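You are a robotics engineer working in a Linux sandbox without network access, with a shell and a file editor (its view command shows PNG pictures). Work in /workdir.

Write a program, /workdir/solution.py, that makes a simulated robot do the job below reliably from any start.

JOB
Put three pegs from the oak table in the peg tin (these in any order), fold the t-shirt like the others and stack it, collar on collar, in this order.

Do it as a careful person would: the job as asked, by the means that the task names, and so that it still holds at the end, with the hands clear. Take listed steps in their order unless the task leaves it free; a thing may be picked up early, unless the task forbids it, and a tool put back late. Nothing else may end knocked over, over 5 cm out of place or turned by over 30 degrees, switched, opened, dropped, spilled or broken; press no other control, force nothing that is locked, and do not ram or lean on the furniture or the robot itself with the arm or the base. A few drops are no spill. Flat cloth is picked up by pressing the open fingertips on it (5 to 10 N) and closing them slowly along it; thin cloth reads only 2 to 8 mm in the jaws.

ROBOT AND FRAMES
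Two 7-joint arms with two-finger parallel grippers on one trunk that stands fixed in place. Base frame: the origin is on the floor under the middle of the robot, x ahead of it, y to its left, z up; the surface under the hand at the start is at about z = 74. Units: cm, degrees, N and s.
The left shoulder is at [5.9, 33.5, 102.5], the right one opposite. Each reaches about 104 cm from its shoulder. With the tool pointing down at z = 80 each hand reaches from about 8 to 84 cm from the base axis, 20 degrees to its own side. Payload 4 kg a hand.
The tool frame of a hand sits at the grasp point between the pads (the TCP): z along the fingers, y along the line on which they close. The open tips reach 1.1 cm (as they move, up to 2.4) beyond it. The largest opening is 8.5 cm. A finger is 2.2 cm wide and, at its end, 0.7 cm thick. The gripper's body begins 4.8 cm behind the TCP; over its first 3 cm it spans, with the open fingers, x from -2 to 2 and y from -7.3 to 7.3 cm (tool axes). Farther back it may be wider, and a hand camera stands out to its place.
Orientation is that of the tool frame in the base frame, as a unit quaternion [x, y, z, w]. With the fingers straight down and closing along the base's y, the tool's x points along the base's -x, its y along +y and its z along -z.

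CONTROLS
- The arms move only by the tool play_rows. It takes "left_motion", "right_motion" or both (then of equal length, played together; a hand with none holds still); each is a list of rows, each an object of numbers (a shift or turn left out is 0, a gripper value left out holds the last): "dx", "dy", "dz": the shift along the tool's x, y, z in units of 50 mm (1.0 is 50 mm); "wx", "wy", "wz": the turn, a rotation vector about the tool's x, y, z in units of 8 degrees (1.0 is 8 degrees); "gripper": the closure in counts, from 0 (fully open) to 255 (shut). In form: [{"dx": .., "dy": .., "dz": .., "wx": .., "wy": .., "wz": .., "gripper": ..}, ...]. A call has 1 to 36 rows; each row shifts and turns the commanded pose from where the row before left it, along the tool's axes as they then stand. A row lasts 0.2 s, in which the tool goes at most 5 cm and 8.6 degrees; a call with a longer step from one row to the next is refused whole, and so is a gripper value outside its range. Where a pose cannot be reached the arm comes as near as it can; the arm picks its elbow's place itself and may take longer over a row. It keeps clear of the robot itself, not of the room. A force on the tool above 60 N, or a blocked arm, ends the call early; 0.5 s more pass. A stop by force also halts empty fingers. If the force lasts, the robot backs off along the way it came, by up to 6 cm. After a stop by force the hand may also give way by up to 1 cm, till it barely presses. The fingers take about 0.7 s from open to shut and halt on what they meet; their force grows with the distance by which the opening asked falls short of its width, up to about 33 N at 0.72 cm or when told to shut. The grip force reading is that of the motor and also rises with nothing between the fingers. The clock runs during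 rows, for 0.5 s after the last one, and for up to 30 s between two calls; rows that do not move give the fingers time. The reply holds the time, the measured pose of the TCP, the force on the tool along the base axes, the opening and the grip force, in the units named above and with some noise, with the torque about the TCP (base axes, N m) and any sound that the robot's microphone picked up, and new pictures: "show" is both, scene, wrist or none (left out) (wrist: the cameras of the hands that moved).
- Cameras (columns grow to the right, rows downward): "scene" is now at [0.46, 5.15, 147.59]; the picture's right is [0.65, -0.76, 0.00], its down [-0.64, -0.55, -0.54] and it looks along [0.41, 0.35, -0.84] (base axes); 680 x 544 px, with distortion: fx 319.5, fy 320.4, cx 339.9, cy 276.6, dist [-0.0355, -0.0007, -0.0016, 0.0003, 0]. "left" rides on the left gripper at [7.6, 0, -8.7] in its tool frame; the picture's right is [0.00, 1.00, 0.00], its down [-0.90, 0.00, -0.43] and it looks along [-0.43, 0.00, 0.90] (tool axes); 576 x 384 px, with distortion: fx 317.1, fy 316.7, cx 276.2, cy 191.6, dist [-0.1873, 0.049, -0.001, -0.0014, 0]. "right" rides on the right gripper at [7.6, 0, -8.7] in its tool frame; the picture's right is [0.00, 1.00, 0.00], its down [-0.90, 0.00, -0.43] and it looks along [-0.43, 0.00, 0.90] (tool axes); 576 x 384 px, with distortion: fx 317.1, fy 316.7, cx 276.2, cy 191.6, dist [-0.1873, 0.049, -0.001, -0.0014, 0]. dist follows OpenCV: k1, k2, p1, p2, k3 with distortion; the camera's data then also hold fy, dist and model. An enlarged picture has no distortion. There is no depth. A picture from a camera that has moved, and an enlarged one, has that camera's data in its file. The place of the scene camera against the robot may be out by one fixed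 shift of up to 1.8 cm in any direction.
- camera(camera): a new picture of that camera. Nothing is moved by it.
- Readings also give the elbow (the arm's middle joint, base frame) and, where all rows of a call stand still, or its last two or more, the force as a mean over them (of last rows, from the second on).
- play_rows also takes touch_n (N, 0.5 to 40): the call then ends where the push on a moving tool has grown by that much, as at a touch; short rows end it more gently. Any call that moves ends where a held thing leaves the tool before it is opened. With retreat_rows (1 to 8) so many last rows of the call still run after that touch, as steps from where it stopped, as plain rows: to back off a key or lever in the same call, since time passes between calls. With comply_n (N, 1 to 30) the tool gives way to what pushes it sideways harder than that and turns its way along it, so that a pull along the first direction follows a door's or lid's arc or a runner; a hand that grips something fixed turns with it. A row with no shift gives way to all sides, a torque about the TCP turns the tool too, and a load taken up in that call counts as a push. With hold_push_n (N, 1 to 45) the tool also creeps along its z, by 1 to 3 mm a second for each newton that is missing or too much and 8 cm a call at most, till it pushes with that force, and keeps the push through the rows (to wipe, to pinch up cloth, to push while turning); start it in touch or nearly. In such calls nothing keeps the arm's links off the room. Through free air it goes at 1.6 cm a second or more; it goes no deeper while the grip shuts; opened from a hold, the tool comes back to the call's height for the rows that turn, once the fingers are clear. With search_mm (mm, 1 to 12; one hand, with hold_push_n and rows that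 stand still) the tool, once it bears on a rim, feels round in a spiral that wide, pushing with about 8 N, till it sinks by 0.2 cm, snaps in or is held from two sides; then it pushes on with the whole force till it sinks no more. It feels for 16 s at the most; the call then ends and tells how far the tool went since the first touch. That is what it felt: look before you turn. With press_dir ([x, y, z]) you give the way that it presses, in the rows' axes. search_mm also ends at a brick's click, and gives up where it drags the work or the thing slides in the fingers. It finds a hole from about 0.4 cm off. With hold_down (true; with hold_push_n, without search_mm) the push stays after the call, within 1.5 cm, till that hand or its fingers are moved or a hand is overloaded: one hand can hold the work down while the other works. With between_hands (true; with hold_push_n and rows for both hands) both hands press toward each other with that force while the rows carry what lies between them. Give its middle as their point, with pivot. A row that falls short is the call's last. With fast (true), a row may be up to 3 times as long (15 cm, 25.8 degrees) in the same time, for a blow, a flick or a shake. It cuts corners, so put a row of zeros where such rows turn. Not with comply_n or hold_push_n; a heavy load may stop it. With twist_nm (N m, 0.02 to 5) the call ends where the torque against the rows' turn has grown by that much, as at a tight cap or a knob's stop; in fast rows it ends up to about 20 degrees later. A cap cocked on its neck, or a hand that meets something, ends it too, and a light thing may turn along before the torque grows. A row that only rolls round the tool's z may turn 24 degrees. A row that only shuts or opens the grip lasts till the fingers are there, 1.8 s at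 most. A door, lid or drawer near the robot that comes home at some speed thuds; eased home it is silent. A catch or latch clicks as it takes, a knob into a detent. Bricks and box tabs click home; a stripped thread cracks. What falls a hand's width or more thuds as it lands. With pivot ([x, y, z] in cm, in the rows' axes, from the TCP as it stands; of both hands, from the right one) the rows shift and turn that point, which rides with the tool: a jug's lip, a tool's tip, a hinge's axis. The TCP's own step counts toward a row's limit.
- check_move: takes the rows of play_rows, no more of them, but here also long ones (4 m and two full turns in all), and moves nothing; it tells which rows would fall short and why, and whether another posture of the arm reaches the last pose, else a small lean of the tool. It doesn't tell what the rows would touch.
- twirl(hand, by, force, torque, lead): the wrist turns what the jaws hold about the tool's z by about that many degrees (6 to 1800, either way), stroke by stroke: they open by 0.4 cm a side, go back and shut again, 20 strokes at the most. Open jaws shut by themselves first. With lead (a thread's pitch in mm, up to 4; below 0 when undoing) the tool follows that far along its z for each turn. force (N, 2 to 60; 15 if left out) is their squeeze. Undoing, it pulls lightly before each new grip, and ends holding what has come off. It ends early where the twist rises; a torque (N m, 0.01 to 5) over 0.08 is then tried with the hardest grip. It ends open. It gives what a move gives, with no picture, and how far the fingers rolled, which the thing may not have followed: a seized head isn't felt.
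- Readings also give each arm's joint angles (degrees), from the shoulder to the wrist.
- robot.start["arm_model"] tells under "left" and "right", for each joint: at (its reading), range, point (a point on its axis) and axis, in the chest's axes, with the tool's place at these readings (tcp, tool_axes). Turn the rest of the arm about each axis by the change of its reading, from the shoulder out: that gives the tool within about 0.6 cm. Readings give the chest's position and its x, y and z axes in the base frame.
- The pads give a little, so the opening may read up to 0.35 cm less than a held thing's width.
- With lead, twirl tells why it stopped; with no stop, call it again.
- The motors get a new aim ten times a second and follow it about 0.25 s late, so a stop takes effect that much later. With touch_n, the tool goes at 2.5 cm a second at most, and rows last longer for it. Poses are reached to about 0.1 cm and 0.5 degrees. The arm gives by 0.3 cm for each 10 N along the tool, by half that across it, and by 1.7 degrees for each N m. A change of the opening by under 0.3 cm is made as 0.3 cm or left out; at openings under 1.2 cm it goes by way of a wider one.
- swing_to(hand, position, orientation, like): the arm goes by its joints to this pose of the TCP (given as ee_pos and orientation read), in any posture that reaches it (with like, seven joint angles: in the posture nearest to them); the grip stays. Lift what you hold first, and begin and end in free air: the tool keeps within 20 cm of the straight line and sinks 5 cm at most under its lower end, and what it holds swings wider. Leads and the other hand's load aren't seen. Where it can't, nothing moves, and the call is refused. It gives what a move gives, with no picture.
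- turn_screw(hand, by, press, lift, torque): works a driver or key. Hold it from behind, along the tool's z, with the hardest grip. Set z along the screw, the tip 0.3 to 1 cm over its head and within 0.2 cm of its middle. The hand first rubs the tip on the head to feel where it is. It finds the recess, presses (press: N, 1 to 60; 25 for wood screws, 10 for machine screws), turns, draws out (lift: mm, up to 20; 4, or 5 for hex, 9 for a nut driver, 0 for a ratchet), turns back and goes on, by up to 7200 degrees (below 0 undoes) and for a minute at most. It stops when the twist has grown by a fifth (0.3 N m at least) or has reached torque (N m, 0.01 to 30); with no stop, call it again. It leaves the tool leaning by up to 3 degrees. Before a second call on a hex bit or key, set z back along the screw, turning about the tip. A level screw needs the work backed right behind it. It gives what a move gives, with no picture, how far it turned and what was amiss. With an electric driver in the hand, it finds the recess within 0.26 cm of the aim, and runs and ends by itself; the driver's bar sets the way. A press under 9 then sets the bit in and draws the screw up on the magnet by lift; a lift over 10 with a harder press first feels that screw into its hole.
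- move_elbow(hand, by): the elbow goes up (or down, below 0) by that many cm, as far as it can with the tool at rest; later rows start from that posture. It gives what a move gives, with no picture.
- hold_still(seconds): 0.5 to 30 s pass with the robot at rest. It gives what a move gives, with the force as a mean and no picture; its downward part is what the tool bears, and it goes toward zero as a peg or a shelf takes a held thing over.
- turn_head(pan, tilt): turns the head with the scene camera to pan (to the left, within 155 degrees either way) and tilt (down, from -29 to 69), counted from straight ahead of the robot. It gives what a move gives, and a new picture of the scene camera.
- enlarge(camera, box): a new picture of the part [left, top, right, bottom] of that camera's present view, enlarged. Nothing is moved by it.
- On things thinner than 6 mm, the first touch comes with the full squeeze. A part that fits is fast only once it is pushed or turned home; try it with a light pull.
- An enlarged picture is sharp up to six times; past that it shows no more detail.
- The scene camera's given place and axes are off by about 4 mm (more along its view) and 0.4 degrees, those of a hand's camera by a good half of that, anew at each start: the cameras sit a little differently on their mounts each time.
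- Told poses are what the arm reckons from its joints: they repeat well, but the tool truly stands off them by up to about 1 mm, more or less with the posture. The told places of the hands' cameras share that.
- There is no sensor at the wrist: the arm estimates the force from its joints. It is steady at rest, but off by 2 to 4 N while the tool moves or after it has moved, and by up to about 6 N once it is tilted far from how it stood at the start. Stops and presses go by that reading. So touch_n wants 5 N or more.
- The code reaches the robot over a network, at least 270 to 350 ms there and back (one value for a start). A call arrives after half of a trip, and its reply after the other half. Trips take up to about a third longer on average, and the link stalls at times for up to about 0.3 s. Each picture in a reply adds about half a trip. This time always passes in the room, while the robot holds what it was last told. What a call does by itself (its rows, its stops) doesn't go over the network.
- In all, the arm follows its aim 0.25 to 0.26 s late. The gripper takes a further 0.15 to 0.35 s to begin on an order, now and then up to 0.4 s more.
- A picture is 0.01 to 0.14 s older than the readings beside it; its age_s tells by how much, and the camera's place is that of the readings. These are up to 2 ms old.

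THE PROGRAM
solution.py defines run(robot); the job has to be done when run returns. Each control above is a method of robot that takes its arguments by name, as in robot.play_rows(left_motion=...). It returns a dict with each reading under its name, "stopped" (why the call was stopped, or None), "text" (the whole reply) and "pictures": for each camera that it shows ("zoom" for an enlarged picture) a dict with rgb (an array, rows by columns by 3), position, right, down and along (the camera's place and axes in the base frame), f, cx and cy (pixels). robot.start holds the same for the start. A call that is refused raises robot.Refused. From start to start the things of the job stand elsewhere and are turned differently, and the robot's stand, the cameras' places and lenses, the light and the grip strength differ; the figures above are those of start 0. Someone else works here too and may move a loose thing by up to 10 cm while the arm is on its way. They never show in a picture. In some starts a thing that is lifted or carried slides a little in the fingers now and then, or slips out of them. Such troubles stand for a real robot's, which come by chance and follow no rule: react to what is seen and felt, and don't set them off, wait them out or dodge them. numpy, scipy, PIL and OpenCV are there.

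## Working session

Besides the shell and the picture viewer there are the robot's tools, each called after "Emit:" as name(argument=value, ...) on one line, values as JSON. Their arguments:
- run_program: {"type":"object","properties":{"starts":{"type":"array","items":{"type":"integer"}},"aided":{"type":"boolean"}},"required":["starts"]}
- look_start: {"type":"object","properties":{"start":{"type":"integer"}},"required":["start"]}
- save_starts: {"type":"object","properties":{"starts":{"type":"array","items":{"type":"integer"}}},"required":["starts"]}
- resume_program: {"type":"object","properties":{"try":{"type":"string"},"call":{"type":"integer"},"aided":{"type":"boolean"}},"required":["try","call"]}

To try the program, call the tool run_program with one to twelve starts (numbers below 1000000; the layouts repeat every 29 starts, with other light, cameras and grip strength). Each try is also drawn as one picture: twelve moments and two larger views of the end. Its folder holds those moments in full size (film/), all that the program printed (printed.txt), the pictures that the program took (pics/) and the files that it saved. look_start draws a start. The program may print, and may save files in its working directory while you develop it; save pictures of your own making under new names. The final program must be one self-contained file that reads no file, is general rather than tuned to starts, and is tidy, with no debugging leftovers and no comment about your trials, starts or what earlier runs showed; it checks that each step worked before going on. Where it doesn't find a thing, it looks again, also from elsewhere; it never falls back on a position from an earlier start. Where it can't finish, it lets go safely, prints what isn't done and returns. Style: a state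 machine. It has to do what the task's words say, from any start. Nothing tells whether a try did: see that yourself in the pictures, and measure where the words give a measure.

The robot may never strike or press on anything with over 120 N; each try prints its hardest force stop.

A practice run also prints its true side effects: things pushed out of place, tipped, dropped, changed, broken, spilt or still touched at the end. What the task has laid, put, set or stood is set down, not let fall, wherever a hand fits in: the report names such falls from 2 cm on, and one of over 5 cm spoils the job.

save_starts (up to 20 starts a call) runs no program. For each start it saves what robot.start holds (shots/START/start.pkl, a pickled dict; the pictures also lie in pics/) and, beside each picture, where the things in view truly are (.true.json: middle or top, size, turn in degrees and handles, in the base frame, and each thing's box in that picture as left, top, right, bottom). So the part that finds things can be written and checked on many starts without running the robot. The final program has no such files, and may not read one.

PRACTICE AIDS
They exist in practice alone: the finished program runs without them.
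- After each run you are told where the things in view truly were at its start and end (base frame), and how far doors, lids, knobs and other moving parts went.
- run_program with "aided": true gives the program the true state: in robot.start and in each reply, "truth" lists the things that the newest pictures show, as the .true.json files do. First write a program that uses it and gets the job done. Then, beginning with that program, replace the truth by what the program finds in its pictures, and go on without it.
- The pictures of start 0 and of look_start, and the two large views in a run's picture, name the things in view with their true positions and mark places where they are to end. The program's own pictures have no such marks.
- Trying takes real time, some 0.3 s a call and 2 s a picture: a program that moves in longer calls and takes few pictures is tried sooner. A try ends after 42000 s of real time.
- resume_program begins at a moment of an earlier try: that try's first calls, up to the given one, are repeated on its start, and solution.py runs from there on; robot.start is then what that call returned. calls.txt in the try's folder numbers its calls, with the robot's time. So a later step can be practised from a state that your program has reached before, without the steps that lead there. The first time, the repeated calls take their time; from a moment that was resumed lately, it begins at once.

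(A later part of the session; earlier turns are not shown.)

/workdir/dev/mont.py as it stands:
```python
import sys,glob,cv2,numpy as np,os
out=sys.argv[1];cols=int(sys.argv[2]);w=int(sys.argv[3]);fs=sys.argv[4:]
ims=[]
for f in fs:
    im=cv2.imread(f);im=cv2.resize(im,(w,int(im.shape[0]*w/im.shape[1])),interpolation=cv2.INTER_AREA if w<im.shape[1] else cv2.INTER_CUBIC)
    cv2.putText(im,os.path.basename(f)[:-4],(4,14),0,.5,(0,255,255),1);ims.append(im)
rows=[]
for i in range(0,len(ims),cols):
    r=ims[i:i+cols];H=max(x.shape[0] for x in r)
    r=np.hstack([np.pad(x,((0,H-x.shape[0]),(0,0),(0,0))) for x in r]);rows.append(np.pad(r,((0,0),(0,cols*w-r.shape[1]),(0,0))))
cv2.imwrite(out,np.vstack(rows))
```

Emit:
run_program(starts=[20,19,13,14,17,7], aided=true)

```text
start 20: the program ran to its end; ended at 164 s after 59 calls; force stops 0; side effects: none; picture: runs/006_start20/film.png
truly, at the start (base frame, cm): peg middle [28.1, -1.7, 74.8], turned -19.0 degrees; dolly tin top [32.4, -33.1, 74.4], turned -104.0 degrees; peg middle [43.7, 35.7, 74.8], turned -37.0 degrees; peg middle [49.7, -3.9, 74.8], turned -98.0 degrees; white t-shirt middle [52.4, 16.0, 77.3], its own corners (two of the hem, then the upper outer ends) [[49.9, 18.1, 77.3], [50.7, 13.0, 74.1], [57.0, 20.7, 74.1], [52.2, 3.9, 74.1]], the middle of its top edge [56.3, 12.2, 74.1], 19% lying open; folded white t-shirt middle [55.8, -29.1, 77.1], turned -95.0 degrees; folded white t-shirt middle [56.7, -29.2, 75.0], turned -98.0 degrees; peg tin middle [32.4, -33.1, 76.2], turned -104.0 degrees
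truly, at the end (base frame, cm): peg middle [32.9, -32.9, 75.2], turned 74.0 degrees; dolly tin top [32.3, -33.3, 74.4], turned -104.0 degrees; peg middle [35.0, -33.9, 75.2], turned -103.0 degrees; peg middle [49.7, -3.9, 74.8], turned -98.0 degrees; white t-shirt middle [57.8, 15.0, 76.5], its own corners (two of the hem, then the upper outer ends) [[62.1, 8.6, 75.7], [64.2, 11.0, 74.2], [49.8, 14.6, 74.1], [72.8, 20.1, 74.1]], the middle of its top edge [61.5, 17.8, 74.1], 20% lying open

start 19: the program ran to its end; ended at 165 s after 52 calls; force stops 1, the hardest at 86 N; side effects: peg was let fall 3 cm into its place; picture: runs/006_start19/film.png
truly, at the start (base frame, cm): peg middle [59.2, 37.3, 74.8], turned 76.0 degrees; dolly tin top [33.2, -25.5, 74.4], turned -96.0 degrees; peg middle [35.8, -2.1, 74.8], turned 89.0 degrees; peg middle [62.0, -15.6, 74.8], turned 60.0 degrees; white t-shirt middle [53.8, 13.2, 77.3], its own corners (two of the hem, then the upper outer ends) [[50.8, 14.2, 77.3], [53.3, 9.7, 74.1], [56.5, 19.1, 74.1], [57.8, 1.7, 74.1]], the middle of its top edge [58.8, 10.9, 74.1], 18% lying open; peg tin middle [33.2, -25.5, 76.2], turned -96.0 degrees; folded white t-shirt middle [56.6, -36.7, 77.1], turned -98.0 degrees; folded white t-shirt middle [57.5, -37.1, 75.0], turned -101.0 degrees
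truly, at the end (base frame, cm): peg middle [23.3, -24.5, 75.2], turned -97.0 degrees; dolly tin top [26.3, -24.8, 74.4], turned -97.0 degrees; peg middle [29.3, -25.3, 75.2], turned 83.0 degrees; peg middle [26.4, -24.9, 75.2], turned 83.0 degrees; white t-shirt middle [59.2, -17.5, 75.7], its own corners (two of the hem, then the upper outer ends) [[68.7, -19.1, 75.7], [60.6, -11.9, 74.2], [69.2, -26.5, 74.1], [31.0, -16.7, 74.1]], the middle of its top edge [56.2, -17.6, 74.2], 35% lying open

start 13: the program ran to its end; ended at 178 s after 59 calls; force stops 1, the hardest at 76 N; side effects: none; picture: runs/006_start13/film.png
truly, at the start (base frame, cm): peg middle [35.4, 15.8, 74.8], turned 100.0 degrees; dolly tin top [34.1, -14.4, 74.4], turned -60.0 degrees; peg middle [53.0, 28.4, 74.8], turned -128.0 degrees; peg middle [53.1, -9.4, 74.8], turned -173.0 degrees; white t-shirt middle [52.2, 11.6, 77.3], its own corners (two of the hem, then the upper outer ends) [[49.2, 12.5, 77.3], [51.9, 8.2, 74.1], [54.6, 17.7, 74.1], [56.9, 0.4, 74.1]], the middle of its top edge [57.4, 9.6, 74.1], 18% lying open; peg tin middle [34.1, -14.4, 76.2], turned -60.0 degrees; folded white t-shirt middle [56.8, -31.2, 77.1], turned -87.0 degrees; folded white t-shirt middle [57.9, -30.6, 75.0], turned -89.0 degrees
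truly, at the end (base frame, cm): peg middle [26.8, -15.3, 75.2], turned 118.0 degrees; dolly tin top [29.1, -14.1, 74.4], turned -64.0 degrees; peg middle [28.8, -14.3, 75.2], turned -63.0 degrees; peg middle [62.6, 27.4, 74.8], turned -126.0 degrees; white t-shirt middle [58.7, 14.9, 76.4], its own corners (two of the hem, then the upper outer ends) [[56.5, 12.0, 74.7], [55.3, 11.9, 74.1], [66.0, 16.9, 74.1], [53.0, 14.2, 79.9]], the middle of its top edge [56.2, 7.6, 75.3], 18% lying open

start 14: the program ran to its end; ended at 153 s after 47 calls; force stops 0; side effects: dolly peg was dropped, not set down; peg was let fall 3 cm into its place; peg was let fall 6 cm into its place; picture: runs/006_start14/film.png
truly, at the start (base frame, cm): peg middle [33.5, -3.2, 74.8], turned 160.0 degrees; dolly tin top [36.0, -39.2, 74.4], turned -110.0 degrees; peg middle [35.9, 20.6, 74.8], turned 122.0 degrees; peg middle [51.7, 31.8, 74.8], turned -62.0 degrees; white t-shirt middle [54.9, 11.5, 77.3], its own corners (two of the hem, then the upper outer ends) [[52.0, 12.7, 77.3], [54.2, 8.1, 74.1], [58.0, 17.2, 74.1], [58.2, -0.2, 74.1]], the middle of its top edge [59.8, 8.9, 74.1], 18% lying open; folded white t-shirt middle [59.2, -23.0, 77.1], turned -76.0 degrees; folded white t-shirt middle [60.2, -21.7, 75.0], turned -78.0 degrees; peg tin middle [36.0, -39.2, 76.2], turned -110.0 degrees
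truly, at the end (base frame, cm): peg middle [34.0, -38.4, 75.2], turned -110.0 degrees; dolly tin top [36.1, -39.2, 74.4], turned -110.0 degrees; peg middle [39.0, -40.4, 75.2], turned 66.0 degrees; peg middle [36.3, -35.5, 76.9], turned -65.0 degrees; white t-shirt middle [32.3, 18.4, 75.2], its own corners (two of the hem, then the upper outer ends) [[36.3, 22.9, 74.1], [26.3, 38.7, 74.2], [29.3, 36.6, 74.5], [30.7, -12.2, 74.3]], the middle of its top edge [32.2, 14.7, 74.4], 35% lying open

start 17: the program ran to its end; ended at 183 s after 54 calls; force stops 0; side effects: peg was let fall 3 cm into its place; picture: runs/006_start17/film.png
truly, at the start (base frame, cm): peg middle [50.5, -6.0, 74.8], turned 136.0 degrees; dolly tin top [34.6, -26.1, 74.4], turned -179.0 degrees; peg middle [69.8, 29.1, 74.8], turned -148.0 degrees; peg middle [64.5, -5.4, 74.8], turned -143.0 degrees; white t-shirt middle [57.8, 13.8, 77.3], its own corners (two of the hem, then the upper outer ends) [[54.7, 14.6, 77.3], [57.6, 10.4, 74.1], [60.0, 20.0, 74.1], [62.9, 2.8, 74.1]], the middle of its top edge [63.0, 12.0, 74.1], 18% lying open; peg tin middle [34.6, -26.1, 76.2], turned -179.0 degrees; folded white t-shirt middle [58.9, -25.1, 77.1], turned -102.0 degrees; folded white t-shirt middle [59.9, -25.4, 75.0], turned -104.0 degrees
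truly, at the end (base frame, cm): peg middle [34.4, -24.3, 75.2], turned -179.0 degrees; dolly tin top [34.6, -26.5, 74.4], turned -179.0 degrees; peg middle [34.5, -29.4, 75.2], turned -179.0 degrees; peg middle [34.7, -26.1, 75.2], turned -179.0 degrees; white t-shirt middle [47.2, 24.7, 75.6], its own corners (two of the hem, then the upper outer ends) [[63.8, 17.5, 74.9], [42.8, 18.0, 74.2], [32.7, 43.6, 75.4], [63.8, 8.3, 74.9]], the middle of its top edge [50.2, 25.3, 74.3], 32% lying open

start 7: the program ran to its end; ended at 188 s after 59 calls; force stops 0; side effects: peg was let fall 3 cm into its place; picture: runs/006_start7/film.png
truly, at the start (base frame, cm): peg middle [60.0, 40.7, 74.8], turned -8.0 degrees; dolly tin top [29.4, -28.5, 74.4], turned -95.0 degrees; peg middle [34.3, -0.2, 74.8], turned 50.0 degrees; peg middle [28.6, 14.9, 74.8], turned 61.0 degrees; white t-shirt middle [54.7, 10.3, 77.3], its own corners (two of the hem, then the upper outer ends) [[51.6, 11.1, 77.3], [54.5, 6.9, 74.1], [57.0, 16.4, 74.1], [59.6, -0.8, 74.1]], the middle of its top edge [59.9, 8.4, 74.1], 18% lying open; folded white t-shirt middle [52.2, -21.2, 77.1], turned -88.0 degrees; folded white t-shirt middle [53.1, -20.7, 75.0], turned -90.0 degrees; peg tin middle [29.4, -28.5, 76.2], turned -95.0 degrees
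truly, at the end (base frame, cm): peg middle [26.3, -28.3, 75.2], turned -96.0 degrees; dolly tin top [29.4, -28.4, 74.4], turned -95.0 degrees; peg middle [32.5, -28.5, 75.2], turned 84.0 degrees; peg middle [29.5, -28.4, 75.2], turned 84.0 degrees; white t-shirt middle [58.2, 8.9, 76.7], its own corners (two of the hem, then the upper outer ends) [[61.9, 7.9, 74.8], [65.3, 6.9, 74.2], [51.0, 10.4, 74.1], [72.5, 9.4, 74.3]], the middle of its top edge [60.7, 13.6, 74.2], 19% lying open
```

```bash
cd /workdir; cat > dev/short.py <<'EOF'
import sys,re
for l in open(sys.argv[1]):
    l=re.sub(r'(\d+\.\d)\d',r'\1',l.rstrip()).replace(', ',',').replace('play_rows','pr').replace("[('centre',","c").replace(' (1 is at the shoulder)','').replace('out of reach,approached as far as the arm can','OOR')
    print(l[:230])
EOF
python3 dev/short.py runs/006_start14/log.txt
```

```text
#1 swing_to t=8.7 real=17 l:[15.3,68.3,112.0] F[1.9,-0.1,-0.8] o8.5 r:[44.7,-10.4,103.0] F[-0.9,0.3,0.6] o8.5
#2 swing_to t=16.7 real=30 l:[15.3,68.3,112.0] F[-0.3,0.8,0.2] o8.5 r:[15.3,-68.3,112.0] F[-1.2,0.1,0.7] o8.5
#3 turn_head t=18.1 real=36 l:[15.3,68.3,112.0] F[0.0,0.8,0.0] o8.5 r:[15.3,-68.3,111.9] F[-1.1,0.1,0.7] o8.5
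#4 pr t=24.8 real=50 l:[15.3,68.3,112.0] F[0.4,0.6,0.3] o8.5 r:[33.7,-3.3,86.4] F[0.5,-0.2,0.6] o4.9
#5 pr t=26.6 real=53 l:[15.3,68.3,112.0] F[0.6,0.4,0.3] o8.5 r:[33.4,-3.2,76.5] F[0.6,1.0,-0.5] o4.9
#6 pr t=28.8 real=57 l:[15.3,68.3,112.0] F[0.6,0.3,0.2] o8.5 r:[33.4,-3.2,76.6] F[0.8,1.6,0.1] o1.6
#7 pr t=32.8 real=68 l:[15.3,68.3,112.0] F[0.9,-0.1,-0.7] o8.5 r:[33.8,-38.4,85.2] F[-1.2,-0.3,1.5] o1.6
#8 pr t=34.5 real=74 l:[15.3,68.3,112.0] F[0.9,0.1,-0.5] o8.5 r:[33.8,-38.3,79.4] F[-1.9,-0.5,0.2] o1.6
#9 pr t=36.7 real=81 l:[15.3,68.3,112.0] F[1.4,0.2,-0.5] o8.5 r:[33.8,-38.4,76.9] F[-0.8,-0.9,1.5] o1.6 stopped in row 6 (right hand): the force on the tool changed by as much as was asked; the commanded pose now lies on the row's
     ["stopped in row 6 (right hand): the force on the tool changed by as much as was asked; the commanded pose now lies on the row's line,as far along as the tool got"]
#10 pr t=38.2 real=86 l:[15.3,68.3,112.0] F[1.2,0.0,-0.5] o8.5 r:[33.8,-38.4,77.0] F[-0.4,-0.7,1.3] o3.1
#11 pr t=44.0 real=100 l:[15.3,68.3,112.0] F[-0.4,0.4,0.4] o8.5 r:[15.2,-68.3,111.9] F[-0.3,0.3,0.6] o3.1
#12 pr t=51.1 real=113 l:[15.3,68.3,112.0] F[1.0,-0.6,-1.1] o8.5 r:[35.9,20.4,85.9] F[-0.7,0.9,2.0] o4.9
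#13 pr t=52.9 real=117 l:[15.3,68.3,112.0] F[0.8,-0.4,-0.8] o8.5 r:[35.9,20.6,76.6] F[-0.7,0.0,0.9] o4.9
#14 pr t=55.1 real=122 l:[15.3,68.3,112.0] F[0.7,-0.5,-1.0] o8.5 r:[35.9,20.6,76.6] F[-0.6,0.2,0.7] o1.6
#15 pr t=61.2 real=142 l:[15.3,68.3,112.0] F[0.6,-0.6,-0.3] o8.5 r:[38.3,-39.8,85.1] F[-1.0,-1.3,0.3] o1.6
#16 pr t=62.6 real=147 l:[15.2,68.3,112.0] F[1.0,-0.5,0.8] o8.5 r:[38.3,-40.0,80.2] F[-2.8,0.4,22.4] o1.6
#17 pr t=64.0 real=152 l:[15.3,68.3,112.0] F[0.2,1.7,0.9] o8.5 r:[38.3,-40.0,80.3] F[-2.8,-0.5,6.2] o1.6 stopped in row 2 (right hand): the force on the tool changed by as much as was asked; the commanded pose now lies on the row'
     ["stopped in row 2 (right hand): the force on the tool changed by as much as was asked; the commanded pose now lies on the row's line,as far along as the tool got"]
#18 pr t=65.8 real=157 l:[15.3,68.3,112.0] F[-0.1,1.6,1.1] o8.5 r:[38.3,-40.0,80.3] F[-2.5,-0.4,1.4] o3.1
#19 pr t=70.7 real=167 l:[15.3,68.3,112.0] F[1.1,0.1,-0.7] o8.5 r:[20.3,-62.0,108.3] F[-0.9,0.3,1.0] o3.1
     ['right hand OOR: row 19 (row 19: joint 1 at its end; short by 0.4 cm and 2.0 degrees)']
#20 pr t=75.5 real=180 l:[51.7,31.8,86.5] F[0.6,-0.6,0.4] o4.9 r:[20.3,-62.0,108.3] F[-1.9,-0.1,1.1] o3.1
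#21 pr t=77.3 real=184 l:[51.6,31.7,76.6] F[-0.1,0.6,0.7] o4.9 r:[20.3,-62.0,108.3] F[-1.4,-0.5,1.3] o3.1
#22 pr t=79.0 real=188 l:[51.6,31.7,76.5] F[0.7,0.4,0.1] o1.6 r:[20.3,-62.0,108.3] F[-1.5,-0.5,1.3] o3.1
#23 pr t=84.6 real=211 l:[37.2,-32.1,86.6] F[1.4,0.3,0.9] o1.6 r:[20.3,-62.0,108.3] F[-1.3,-1.2,1.7] o3.1
     ['left hand OOR: row 21 (row 21: joint 4 at its end; short by 3.3 cm and 5.0 degrees)']
#24 pr t=85.8 real=216 l:[37.0,-32.4,86.1] F[0.6,-0.1,1.1] o1.6 r:[20.3,-62.0,108.3] F[-1.4,-1.2,1.7] o3.1
     ['left hand OOR: row 1 (row 1: joint 4 at its end; short by 1.8 cm and 2.0 degrees)']
#25 pr t=87.6 real=224 l:[36.9,-32.9,85.2] F[0.6,0.6,-0.3] o1.6 r:[20.3,-62.0,108.3] F[-1.4,-1.3,1.7] o3.1
     ['left hand OOR: row 3 (row 3: joint 4 at its end; short by 0.6 cm and 1.0 degrees)']
#26 pr t=89.1 real=230 l:[36.8,-32.9,85.2] F[0.9,-0.6,0.5] o3.1 r:[20.3,-62.0,108.3] F[-1.4,-1.2,1.8] o3.1
#27 pr t=90.3 real=235 l:[36.8,-32.9,85.5] F[2.5,-0.7,0.6] o3.1 r:[20.3,-62.0,108.3] F[-1.5,-1.2,1.8] o3.1
     ['left hand OOR: row 1 (row 1: joint 4 at its end; short by 3.7 cm and 3.0 degrees)']
EXP 4
#28 pr t=97.7 real=257 l:[40.1,16.2,94.6] F[-0.2,-1.8,0.3] o8.5 r:[45.3,-20.8,99.3] F[-1.0,-0.3,1.7] o8.4
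     ['left hand OOR: row 12 (row 12: joint 4 at its end; short by 3.1 cm and 4.0 degrees)']
#29 pr t=101.8 real=280 l:[40.1,16.2,94.6] F[-0.4,-1.7,0.1] o8.5 r:[57.8,1.2,77.2] F[-0.6,0.0,0.7] o4.4
#30 pr t=103.4 real=334 l:[40.1,16.2,94.6] F[-0.1,-1.7,0.0] o8.5 r:[57.7,1.3,76.5] F[-1.5,0.2,2.5] o4.5 stopped in row 4 (right hand): the force on the tool changed by as much as was asked; the commanded pose now lies on the row's
     ["stopped in row 4 (right hand): the force on the tool changed by as much as was asked; the commanded pose now lies on the row's line,as far along as the tool got"]
#31 pr t=107.8 real=524 l:[40.1,16.2,94.6] F[0.0,-1.9,-0.4] o8.5 r:[57.8,1.3,76.7] F[0.5,1.4,6.2] o0.3
#32 pr t=112.8 real=730 l:[40.1,16.2,94.6] F[0.5,-1.0,-0.7] o8.5 r:[55.2,11.5,154.5] F[-0.5,-0.9,-0.5] o0.3
   SHIRT [[57.0,12.1,119.6],[56.9,13.8,103.3],[61.1,9.6,107.5],[56.6,12.8,152.7]] neck [51.3,11.1,131.7] open 0.1 top 156.4 c[58.4,14.2,128.2])]
#33 turn_head t=114.3 real=798 l:[40.1,16.2,94.6] F[0.8,-1.0,-0.8] o8.5 r:[55.2,11.5,154.5] F[-0.8,-1.0,0.0] o0.3
   SHIRT [[57.0,12.1,119.6],[56.8,13.7,103.4],[61.2,10.9,107.4],[56.6,12.8,152.7]] neck [51.3,10.3,131.8] open 0.1 top 156.4 c[58.2,14.5,128.2])]
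#34 pr t=116.9 real=907 l:[47.0,16.6,114.3] F[0.5,-1.9,-0.2] o8.5 r:[55.1,11.5,154.5] F[-1.0,-0.9,0.4] o0.3
   SHIRT [[57.1,12.1,119.6],[56.9,13.7,103.4],[61.4,10.5,107.5],[56.6,12.8,152.8]] neck [51.3,10.3,131.8] open 0.1 top 156.4 c[58.2,14.4,128.2])]
#35 pr t=120.1 real=1028 l:[61.8,10.3,109.4] F[1.6,-1.5,-1.1] o8.5 r:[55.1,11.5,154.5] F[-0.9,-0.9,1.4] o0.3
#36 pr t=124.0 real=1224 l:[61.8,10.2,109.3] F[1.1,-1.5,-0.6] o0.3 r:[55.2,11.5,154.5] F[-0.7,-0.8,1.3] o0.3
   SHIRT [[58.8,8.9,119.8],[63.1,9.4,103.9],[64.0,9.2,107.6],[56.6,12.8,152.7]] neck [52.3,8.7,131.9] open 0.0 top 156.4 c[60.2,12.7,128.2])]
#37 pr t=128.3 real=1410 l:[58.0,34.5,129.9] F[-0.4,-3.6,-0.9] o0.3 r:[57.9,-11.5,130.1] F[-1.7,1.8,1.9] o0.3
   SHIRT [[54.7,23.3,117.9],[57.7,34.0,124.7],[60.0,34.4,127.8],[59.1,-11.6,127.8]] neck [60.2,12.3,121.5] open 0.2 top 135.2 c[59.9,16.5,127.3])]
#38 pr t=129.7 real=1460 l:[57.9,36.3,129.9] F[0.5,-5.6,-0.6] o0.3 r:[57.9,-13.2,129.9] F[-3.1,4.1,1.2] o0.3
   SHIRT [[56.8,21.1,116.7],[57.4,35.7,125.1],[60.0,36.3,127.8],[59.2,-13.3,127.6]] neck [59.3,12.1,123.9] open 0.2 top 134.5 c[59.9,16.5,128.2])]
#39 pr t=131.3 real=1555 l:[57.9,37.9,130.0] F[0.2,-12.0,-1.2] o0.3 r:[57.9,-14.8,130.0] F[-4.0,11.5,1.8] o0.3
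   SHIRT [[55.5,20.3,117.6],[57.4,37.2,125.1],[60.0,37.8,127.9],[59.1,-14.9,127.7]] neck [59.4,12.2,125.3] open 0.2 top 134.4 c[59.9,16.6,128.9])]
#40 pr t=137.4 real=1761 l:[30.0,36.6,77.2] F[2.4,-4.9,1.1] o0.3 r:[30.2,-14.0,77.4] F[0.3,5.9,3.2] o0.3
#41 turn_head t=138.9 real=1840 l:[30.0,36.6,77.3] F[2.8,-5.0,1.3] o0.3 r:[30.1,-14.0,77.4] F[0.6,6.4,3.3] o0.3
   SHIRT [[36.2,21.6,74.1],[26.3,38.1,74.5],[29.2,36.5,74.5],[28.8,-14.1,75.2]] neck [32.5,12.3,74.4] open 0.3 top 82.5 c[33.1,16.3,75.9])]
#42 pr t=141.7 real=1942 l:[30.0,36.6,77.3] F[1.0,0.4,-0.7] o4.4 r:[30.1,-14.0,77.4] F[-0.6,0.8,1.7] o4.5
#43 pr t=146.9 real=2009 l:[15.4,68.2,112.2] F[0.7,1.1,1.4] o4.4 r:[15.1,-67.9,112.6] F[-1.4,-1.0,0.3] o4.5
   SHIRT [[36.3,22.9,74.1],[26.3,38.7,74.2],[29.3,36.6,74.5],[30.7,-12.2,74.3]] neck [32.2,14.7,74.4] open 0.3 top 78.0 c[32.3,18.4,75.2])]
#44 hold_still t=148.9 real=2013 l:[15.4,68.2,112.1] F[0.9,0.9,1.2] o4.4 r:[15.1,-67.8,112.6] F[-1.5,-1.1,0.4] o4.5
#45 hold_still t=150.8 real=2017 l:[15.4,68.2,112.1] F[1.0,0.9,1.6] o4.4 r:[15.1,-67.8,112.6] F[-1.4,-1.1,0.4] o4.5
#46 hold_still t=152.6 real=2022 l:[15.4,68.2,112.1] F[0.9,0.8,1.4] o4.4 r:[15.1,-67.8,112.6] F[-1.4,-1.1,0.4] o4.5
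```

```bash
cd /workdir; python3 dev/mont.py tmp/a.png 5 400 $(ls runs/006_start14/pics/*.png | tail -15); python3 dev/mont.py tmp/b.png 5 400 $(ls runs/006_start19/pics/*.png | tail -20); sed -n '/EXP/,$p' runs/006_start19/log.txt > tmp/l.txt; python3 dev/short.py tmp/l.txt | grep -v '\["stopped' | tail -32 | cut -c1-170
```

```text
#37 pr t=131.9 real=1341 l:[57.8,31.2,125.1] F[1.2,0.8,1.4] o0.0 r:[57.9,-4.7,125.0] F[-1.7,0.2,-1.3] o0.3
   SHIRT [[63.5,-8.1,89.6],[61.9,0.9,74.2],[64.1,-17.3,78.6],[59.3,-4.9,122.0]] neck [55.0,-7.4,102.0] open 0.1 top 126.1 c[62.2,-6.6,98.1])]
#38 pr t=133.9 real=1396 l:[58.0,33.2,124.9] F[1.5,1.6,0.2] o0.0 r:[58.0,-6.8,124.9] F[-2.4,-1.1,-2.7] o0.3
   SHIRT [[63.7,-7.3,89.4],[61.5,-0.8,74.2],[63.5,-16.1,77.8],[59.4,-7.0,122.0]] neck [54.6,-8.6,102.0] open 0.1 top 126.0 c[61.9,-7.3,98.0])]
#39 pr t=135.3 real=1431 l:[57.9,35.2,124.9] F[1.4,0.5,0.1] o0.0 r:[58.0,-8.8,125.0] F[0.2,2.2,-0.5] o0.3
   SHIRT [[63.7,-9.7,89.5],[61.4,-1.5,74.2],[64.5,-18.4,78.0],[59.5,-9.0,122.0]] neck [54.8,-11.2,102.1] open 0.1 top 126.1 c[62.1,-9.4,98.1])]
#40 pr t=137.0 real=1501 l:[58.0,37.2,125.0] F[1.7,0.3,0.5] o0.0 r:[58.0,-10.8,124.9] F[-2.0,1.1,-0.7] o0.3
   SHIRT [[63.9,-12.0,89.4],[61.3,-4.0,74.2],[64.5,-21.2,78.1],[59.4,-11.0,122.0]] neck [54.9,-13.6,102.0] open 0.1 top 126.0 c[62.1,-11.7,98.0])]
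#41 pr t=138.7 real=1558 l:[57.9,39.2,124.9] F[2.0,1.2,0.7] o0.0 r:[57.9,-12.8,125.0] F[-1.6,-0.1,-0.6] o0.3
   SHIRT [[63.9,-13.9,89.5],[61.2,-6.2,74.2],[64.4,-23.0,78.1],[59.3,-13.0,122.0]] neck [54.8,-15.6,102.0] open 0.1 top 126.0 c[62.0,-13.7,98.1])]
#42 pr t=140.2 real=1597 l:[57.9,41.2,125.0] F[1.7,1.1,1.6] o0.0 r:[57.9,-14.7,125.0] F[-1.6,0.1,-3.3] o0.3
   SHIRT [[63.9,-15.7,89.6],[61.3,-7.8,74.2],[64.7,-24.8,78.2],[59.3,-15.0,122.1]] neck [54.8,-17.3,102.1] open 0.1 top 126.1 c[62.1,-15.5,98.2])]
#43 pr t=142.0 real=1642 l:[58.0,43.1,125.0] F[1.0,1.0,1.3] o0.0 r:[58.0,-16.8,125.0] F[-1.3,1.7,-1.6] o0.3
   SHIRT [[64.1,-17.8,89.6],[61.3,-10.7,74.2],[64.7,-26.8,78.2],[59.4,-17.0,122.0]] neck [54.9,-19.4,102.1] open 0.1 top 126.0 c[62.1,-17.7,98.1])]
#44 pr t=143.6 real=1684 l:[58.0,45.2,125.0] F[1.3,1.6,1.6] o0.0 r:[58.0,-18.8,124.9] F[-2.8,1.6,-0.4] o0.3
   SHIRT [[64.0,-19.3,89.5],[61.4,-12.0,74.2],[64.4,-27.1,77.9],[59.4,-19.0,122.0]] neck [54.8,-21.2,102.0] open 0.1 top 126.0 c[62.1,-19.4,98.0])]
#45 pr t=148.9 real=1851 l:[33.1,43.7,77.7] F[-0.9,-0.7,0.6] o0.0 r:[33.9,-16.7,80.1] F[-0.3,-0.3,-0.5] o0.3 stopped in row 20 (right hand): the force on the tool passed 
     ['stops so far: 1,the hardest at 86 N','stopped in row 20 (right hand): the force on the tool passed its limit at 86 N (the readings are from after the stop); the co
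#46 turn_head t=150.6 real=1908 l:[33.2,43.6,77.7] F[-1.0,-1.1,0.2] o0.0 r:[34.0,-16.7,80.2] F[-0.9,-0.1,-1.3] o0.3
     ['stops so far: 1,the hardest at 86 N']
   SHIRT [[68.7,-19.1,75.7],[60.6,-11.9,74.2],[69.2,-26.5,74.1],[32.3,-17.0,77.5]] neck [56.2,-17.6,74.2] open 0.3 top 80.4 c[59.3,-17.6,75.8])]
#47 pr t=153.0 real=1970 l:[33.2,43.6,77.7] F[-1.0,-1.1,0.2] o4.4 r:[34.0,-16.7,80.2] F[-0.9,-0.1,-1.2] o4.5
     ['stops so far: 1,the hardest at 86 N']
#48 pr t=158.2 real=1985 l:[15.2,68.2,112.0] F[-0.2,-1.0,-2.0] o4.4 r:[14.9,-68.1,112.0] F[0.7,1.1,-2.7] o4.5
     ['stops so far: 1,the hardest at 86 N']
   SHIRT [[68.7,-19.1,75.7],[60.6,-11.9,74.2],[69.2,-26.5,74.1],[31.0,-16.7,74.1]] neck [56.2,-17.6,74.2] open 0.3 top 80.4 c[59.2,-17.5,75.7])]
#49 hold_still t=160.2 real=1990 l:[15.3,68.2,112.0] F[-0.2,-1.0,-2.0] o4.4 r:[15.0,-68.1,112.0] F[0.8,1.1,-2.7] o4.5
     ['stops so far: 1,the hardest at 86 N']
#50 hold_still t=162.1 real=1994 l:[15.3,68.2,112.0] F[-0.2,-0.9,-2.0] o4.4 r:[15.0,-68.1,112.0] F[0.9,1.1,-2.7] o4.5
     ['stops so far: 1,the hardest at 86 N']
#51 hold_still t=164.0 real=1999 l:[15.3,68.2,112.0] F[-0.1,-1.0,-2.0] o4.4 r:[15.0,-68.1,112.0] F[0.9,1.1,-2.6] o4.5
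     ['stops so far: 1,the hardest at 86 N']
```

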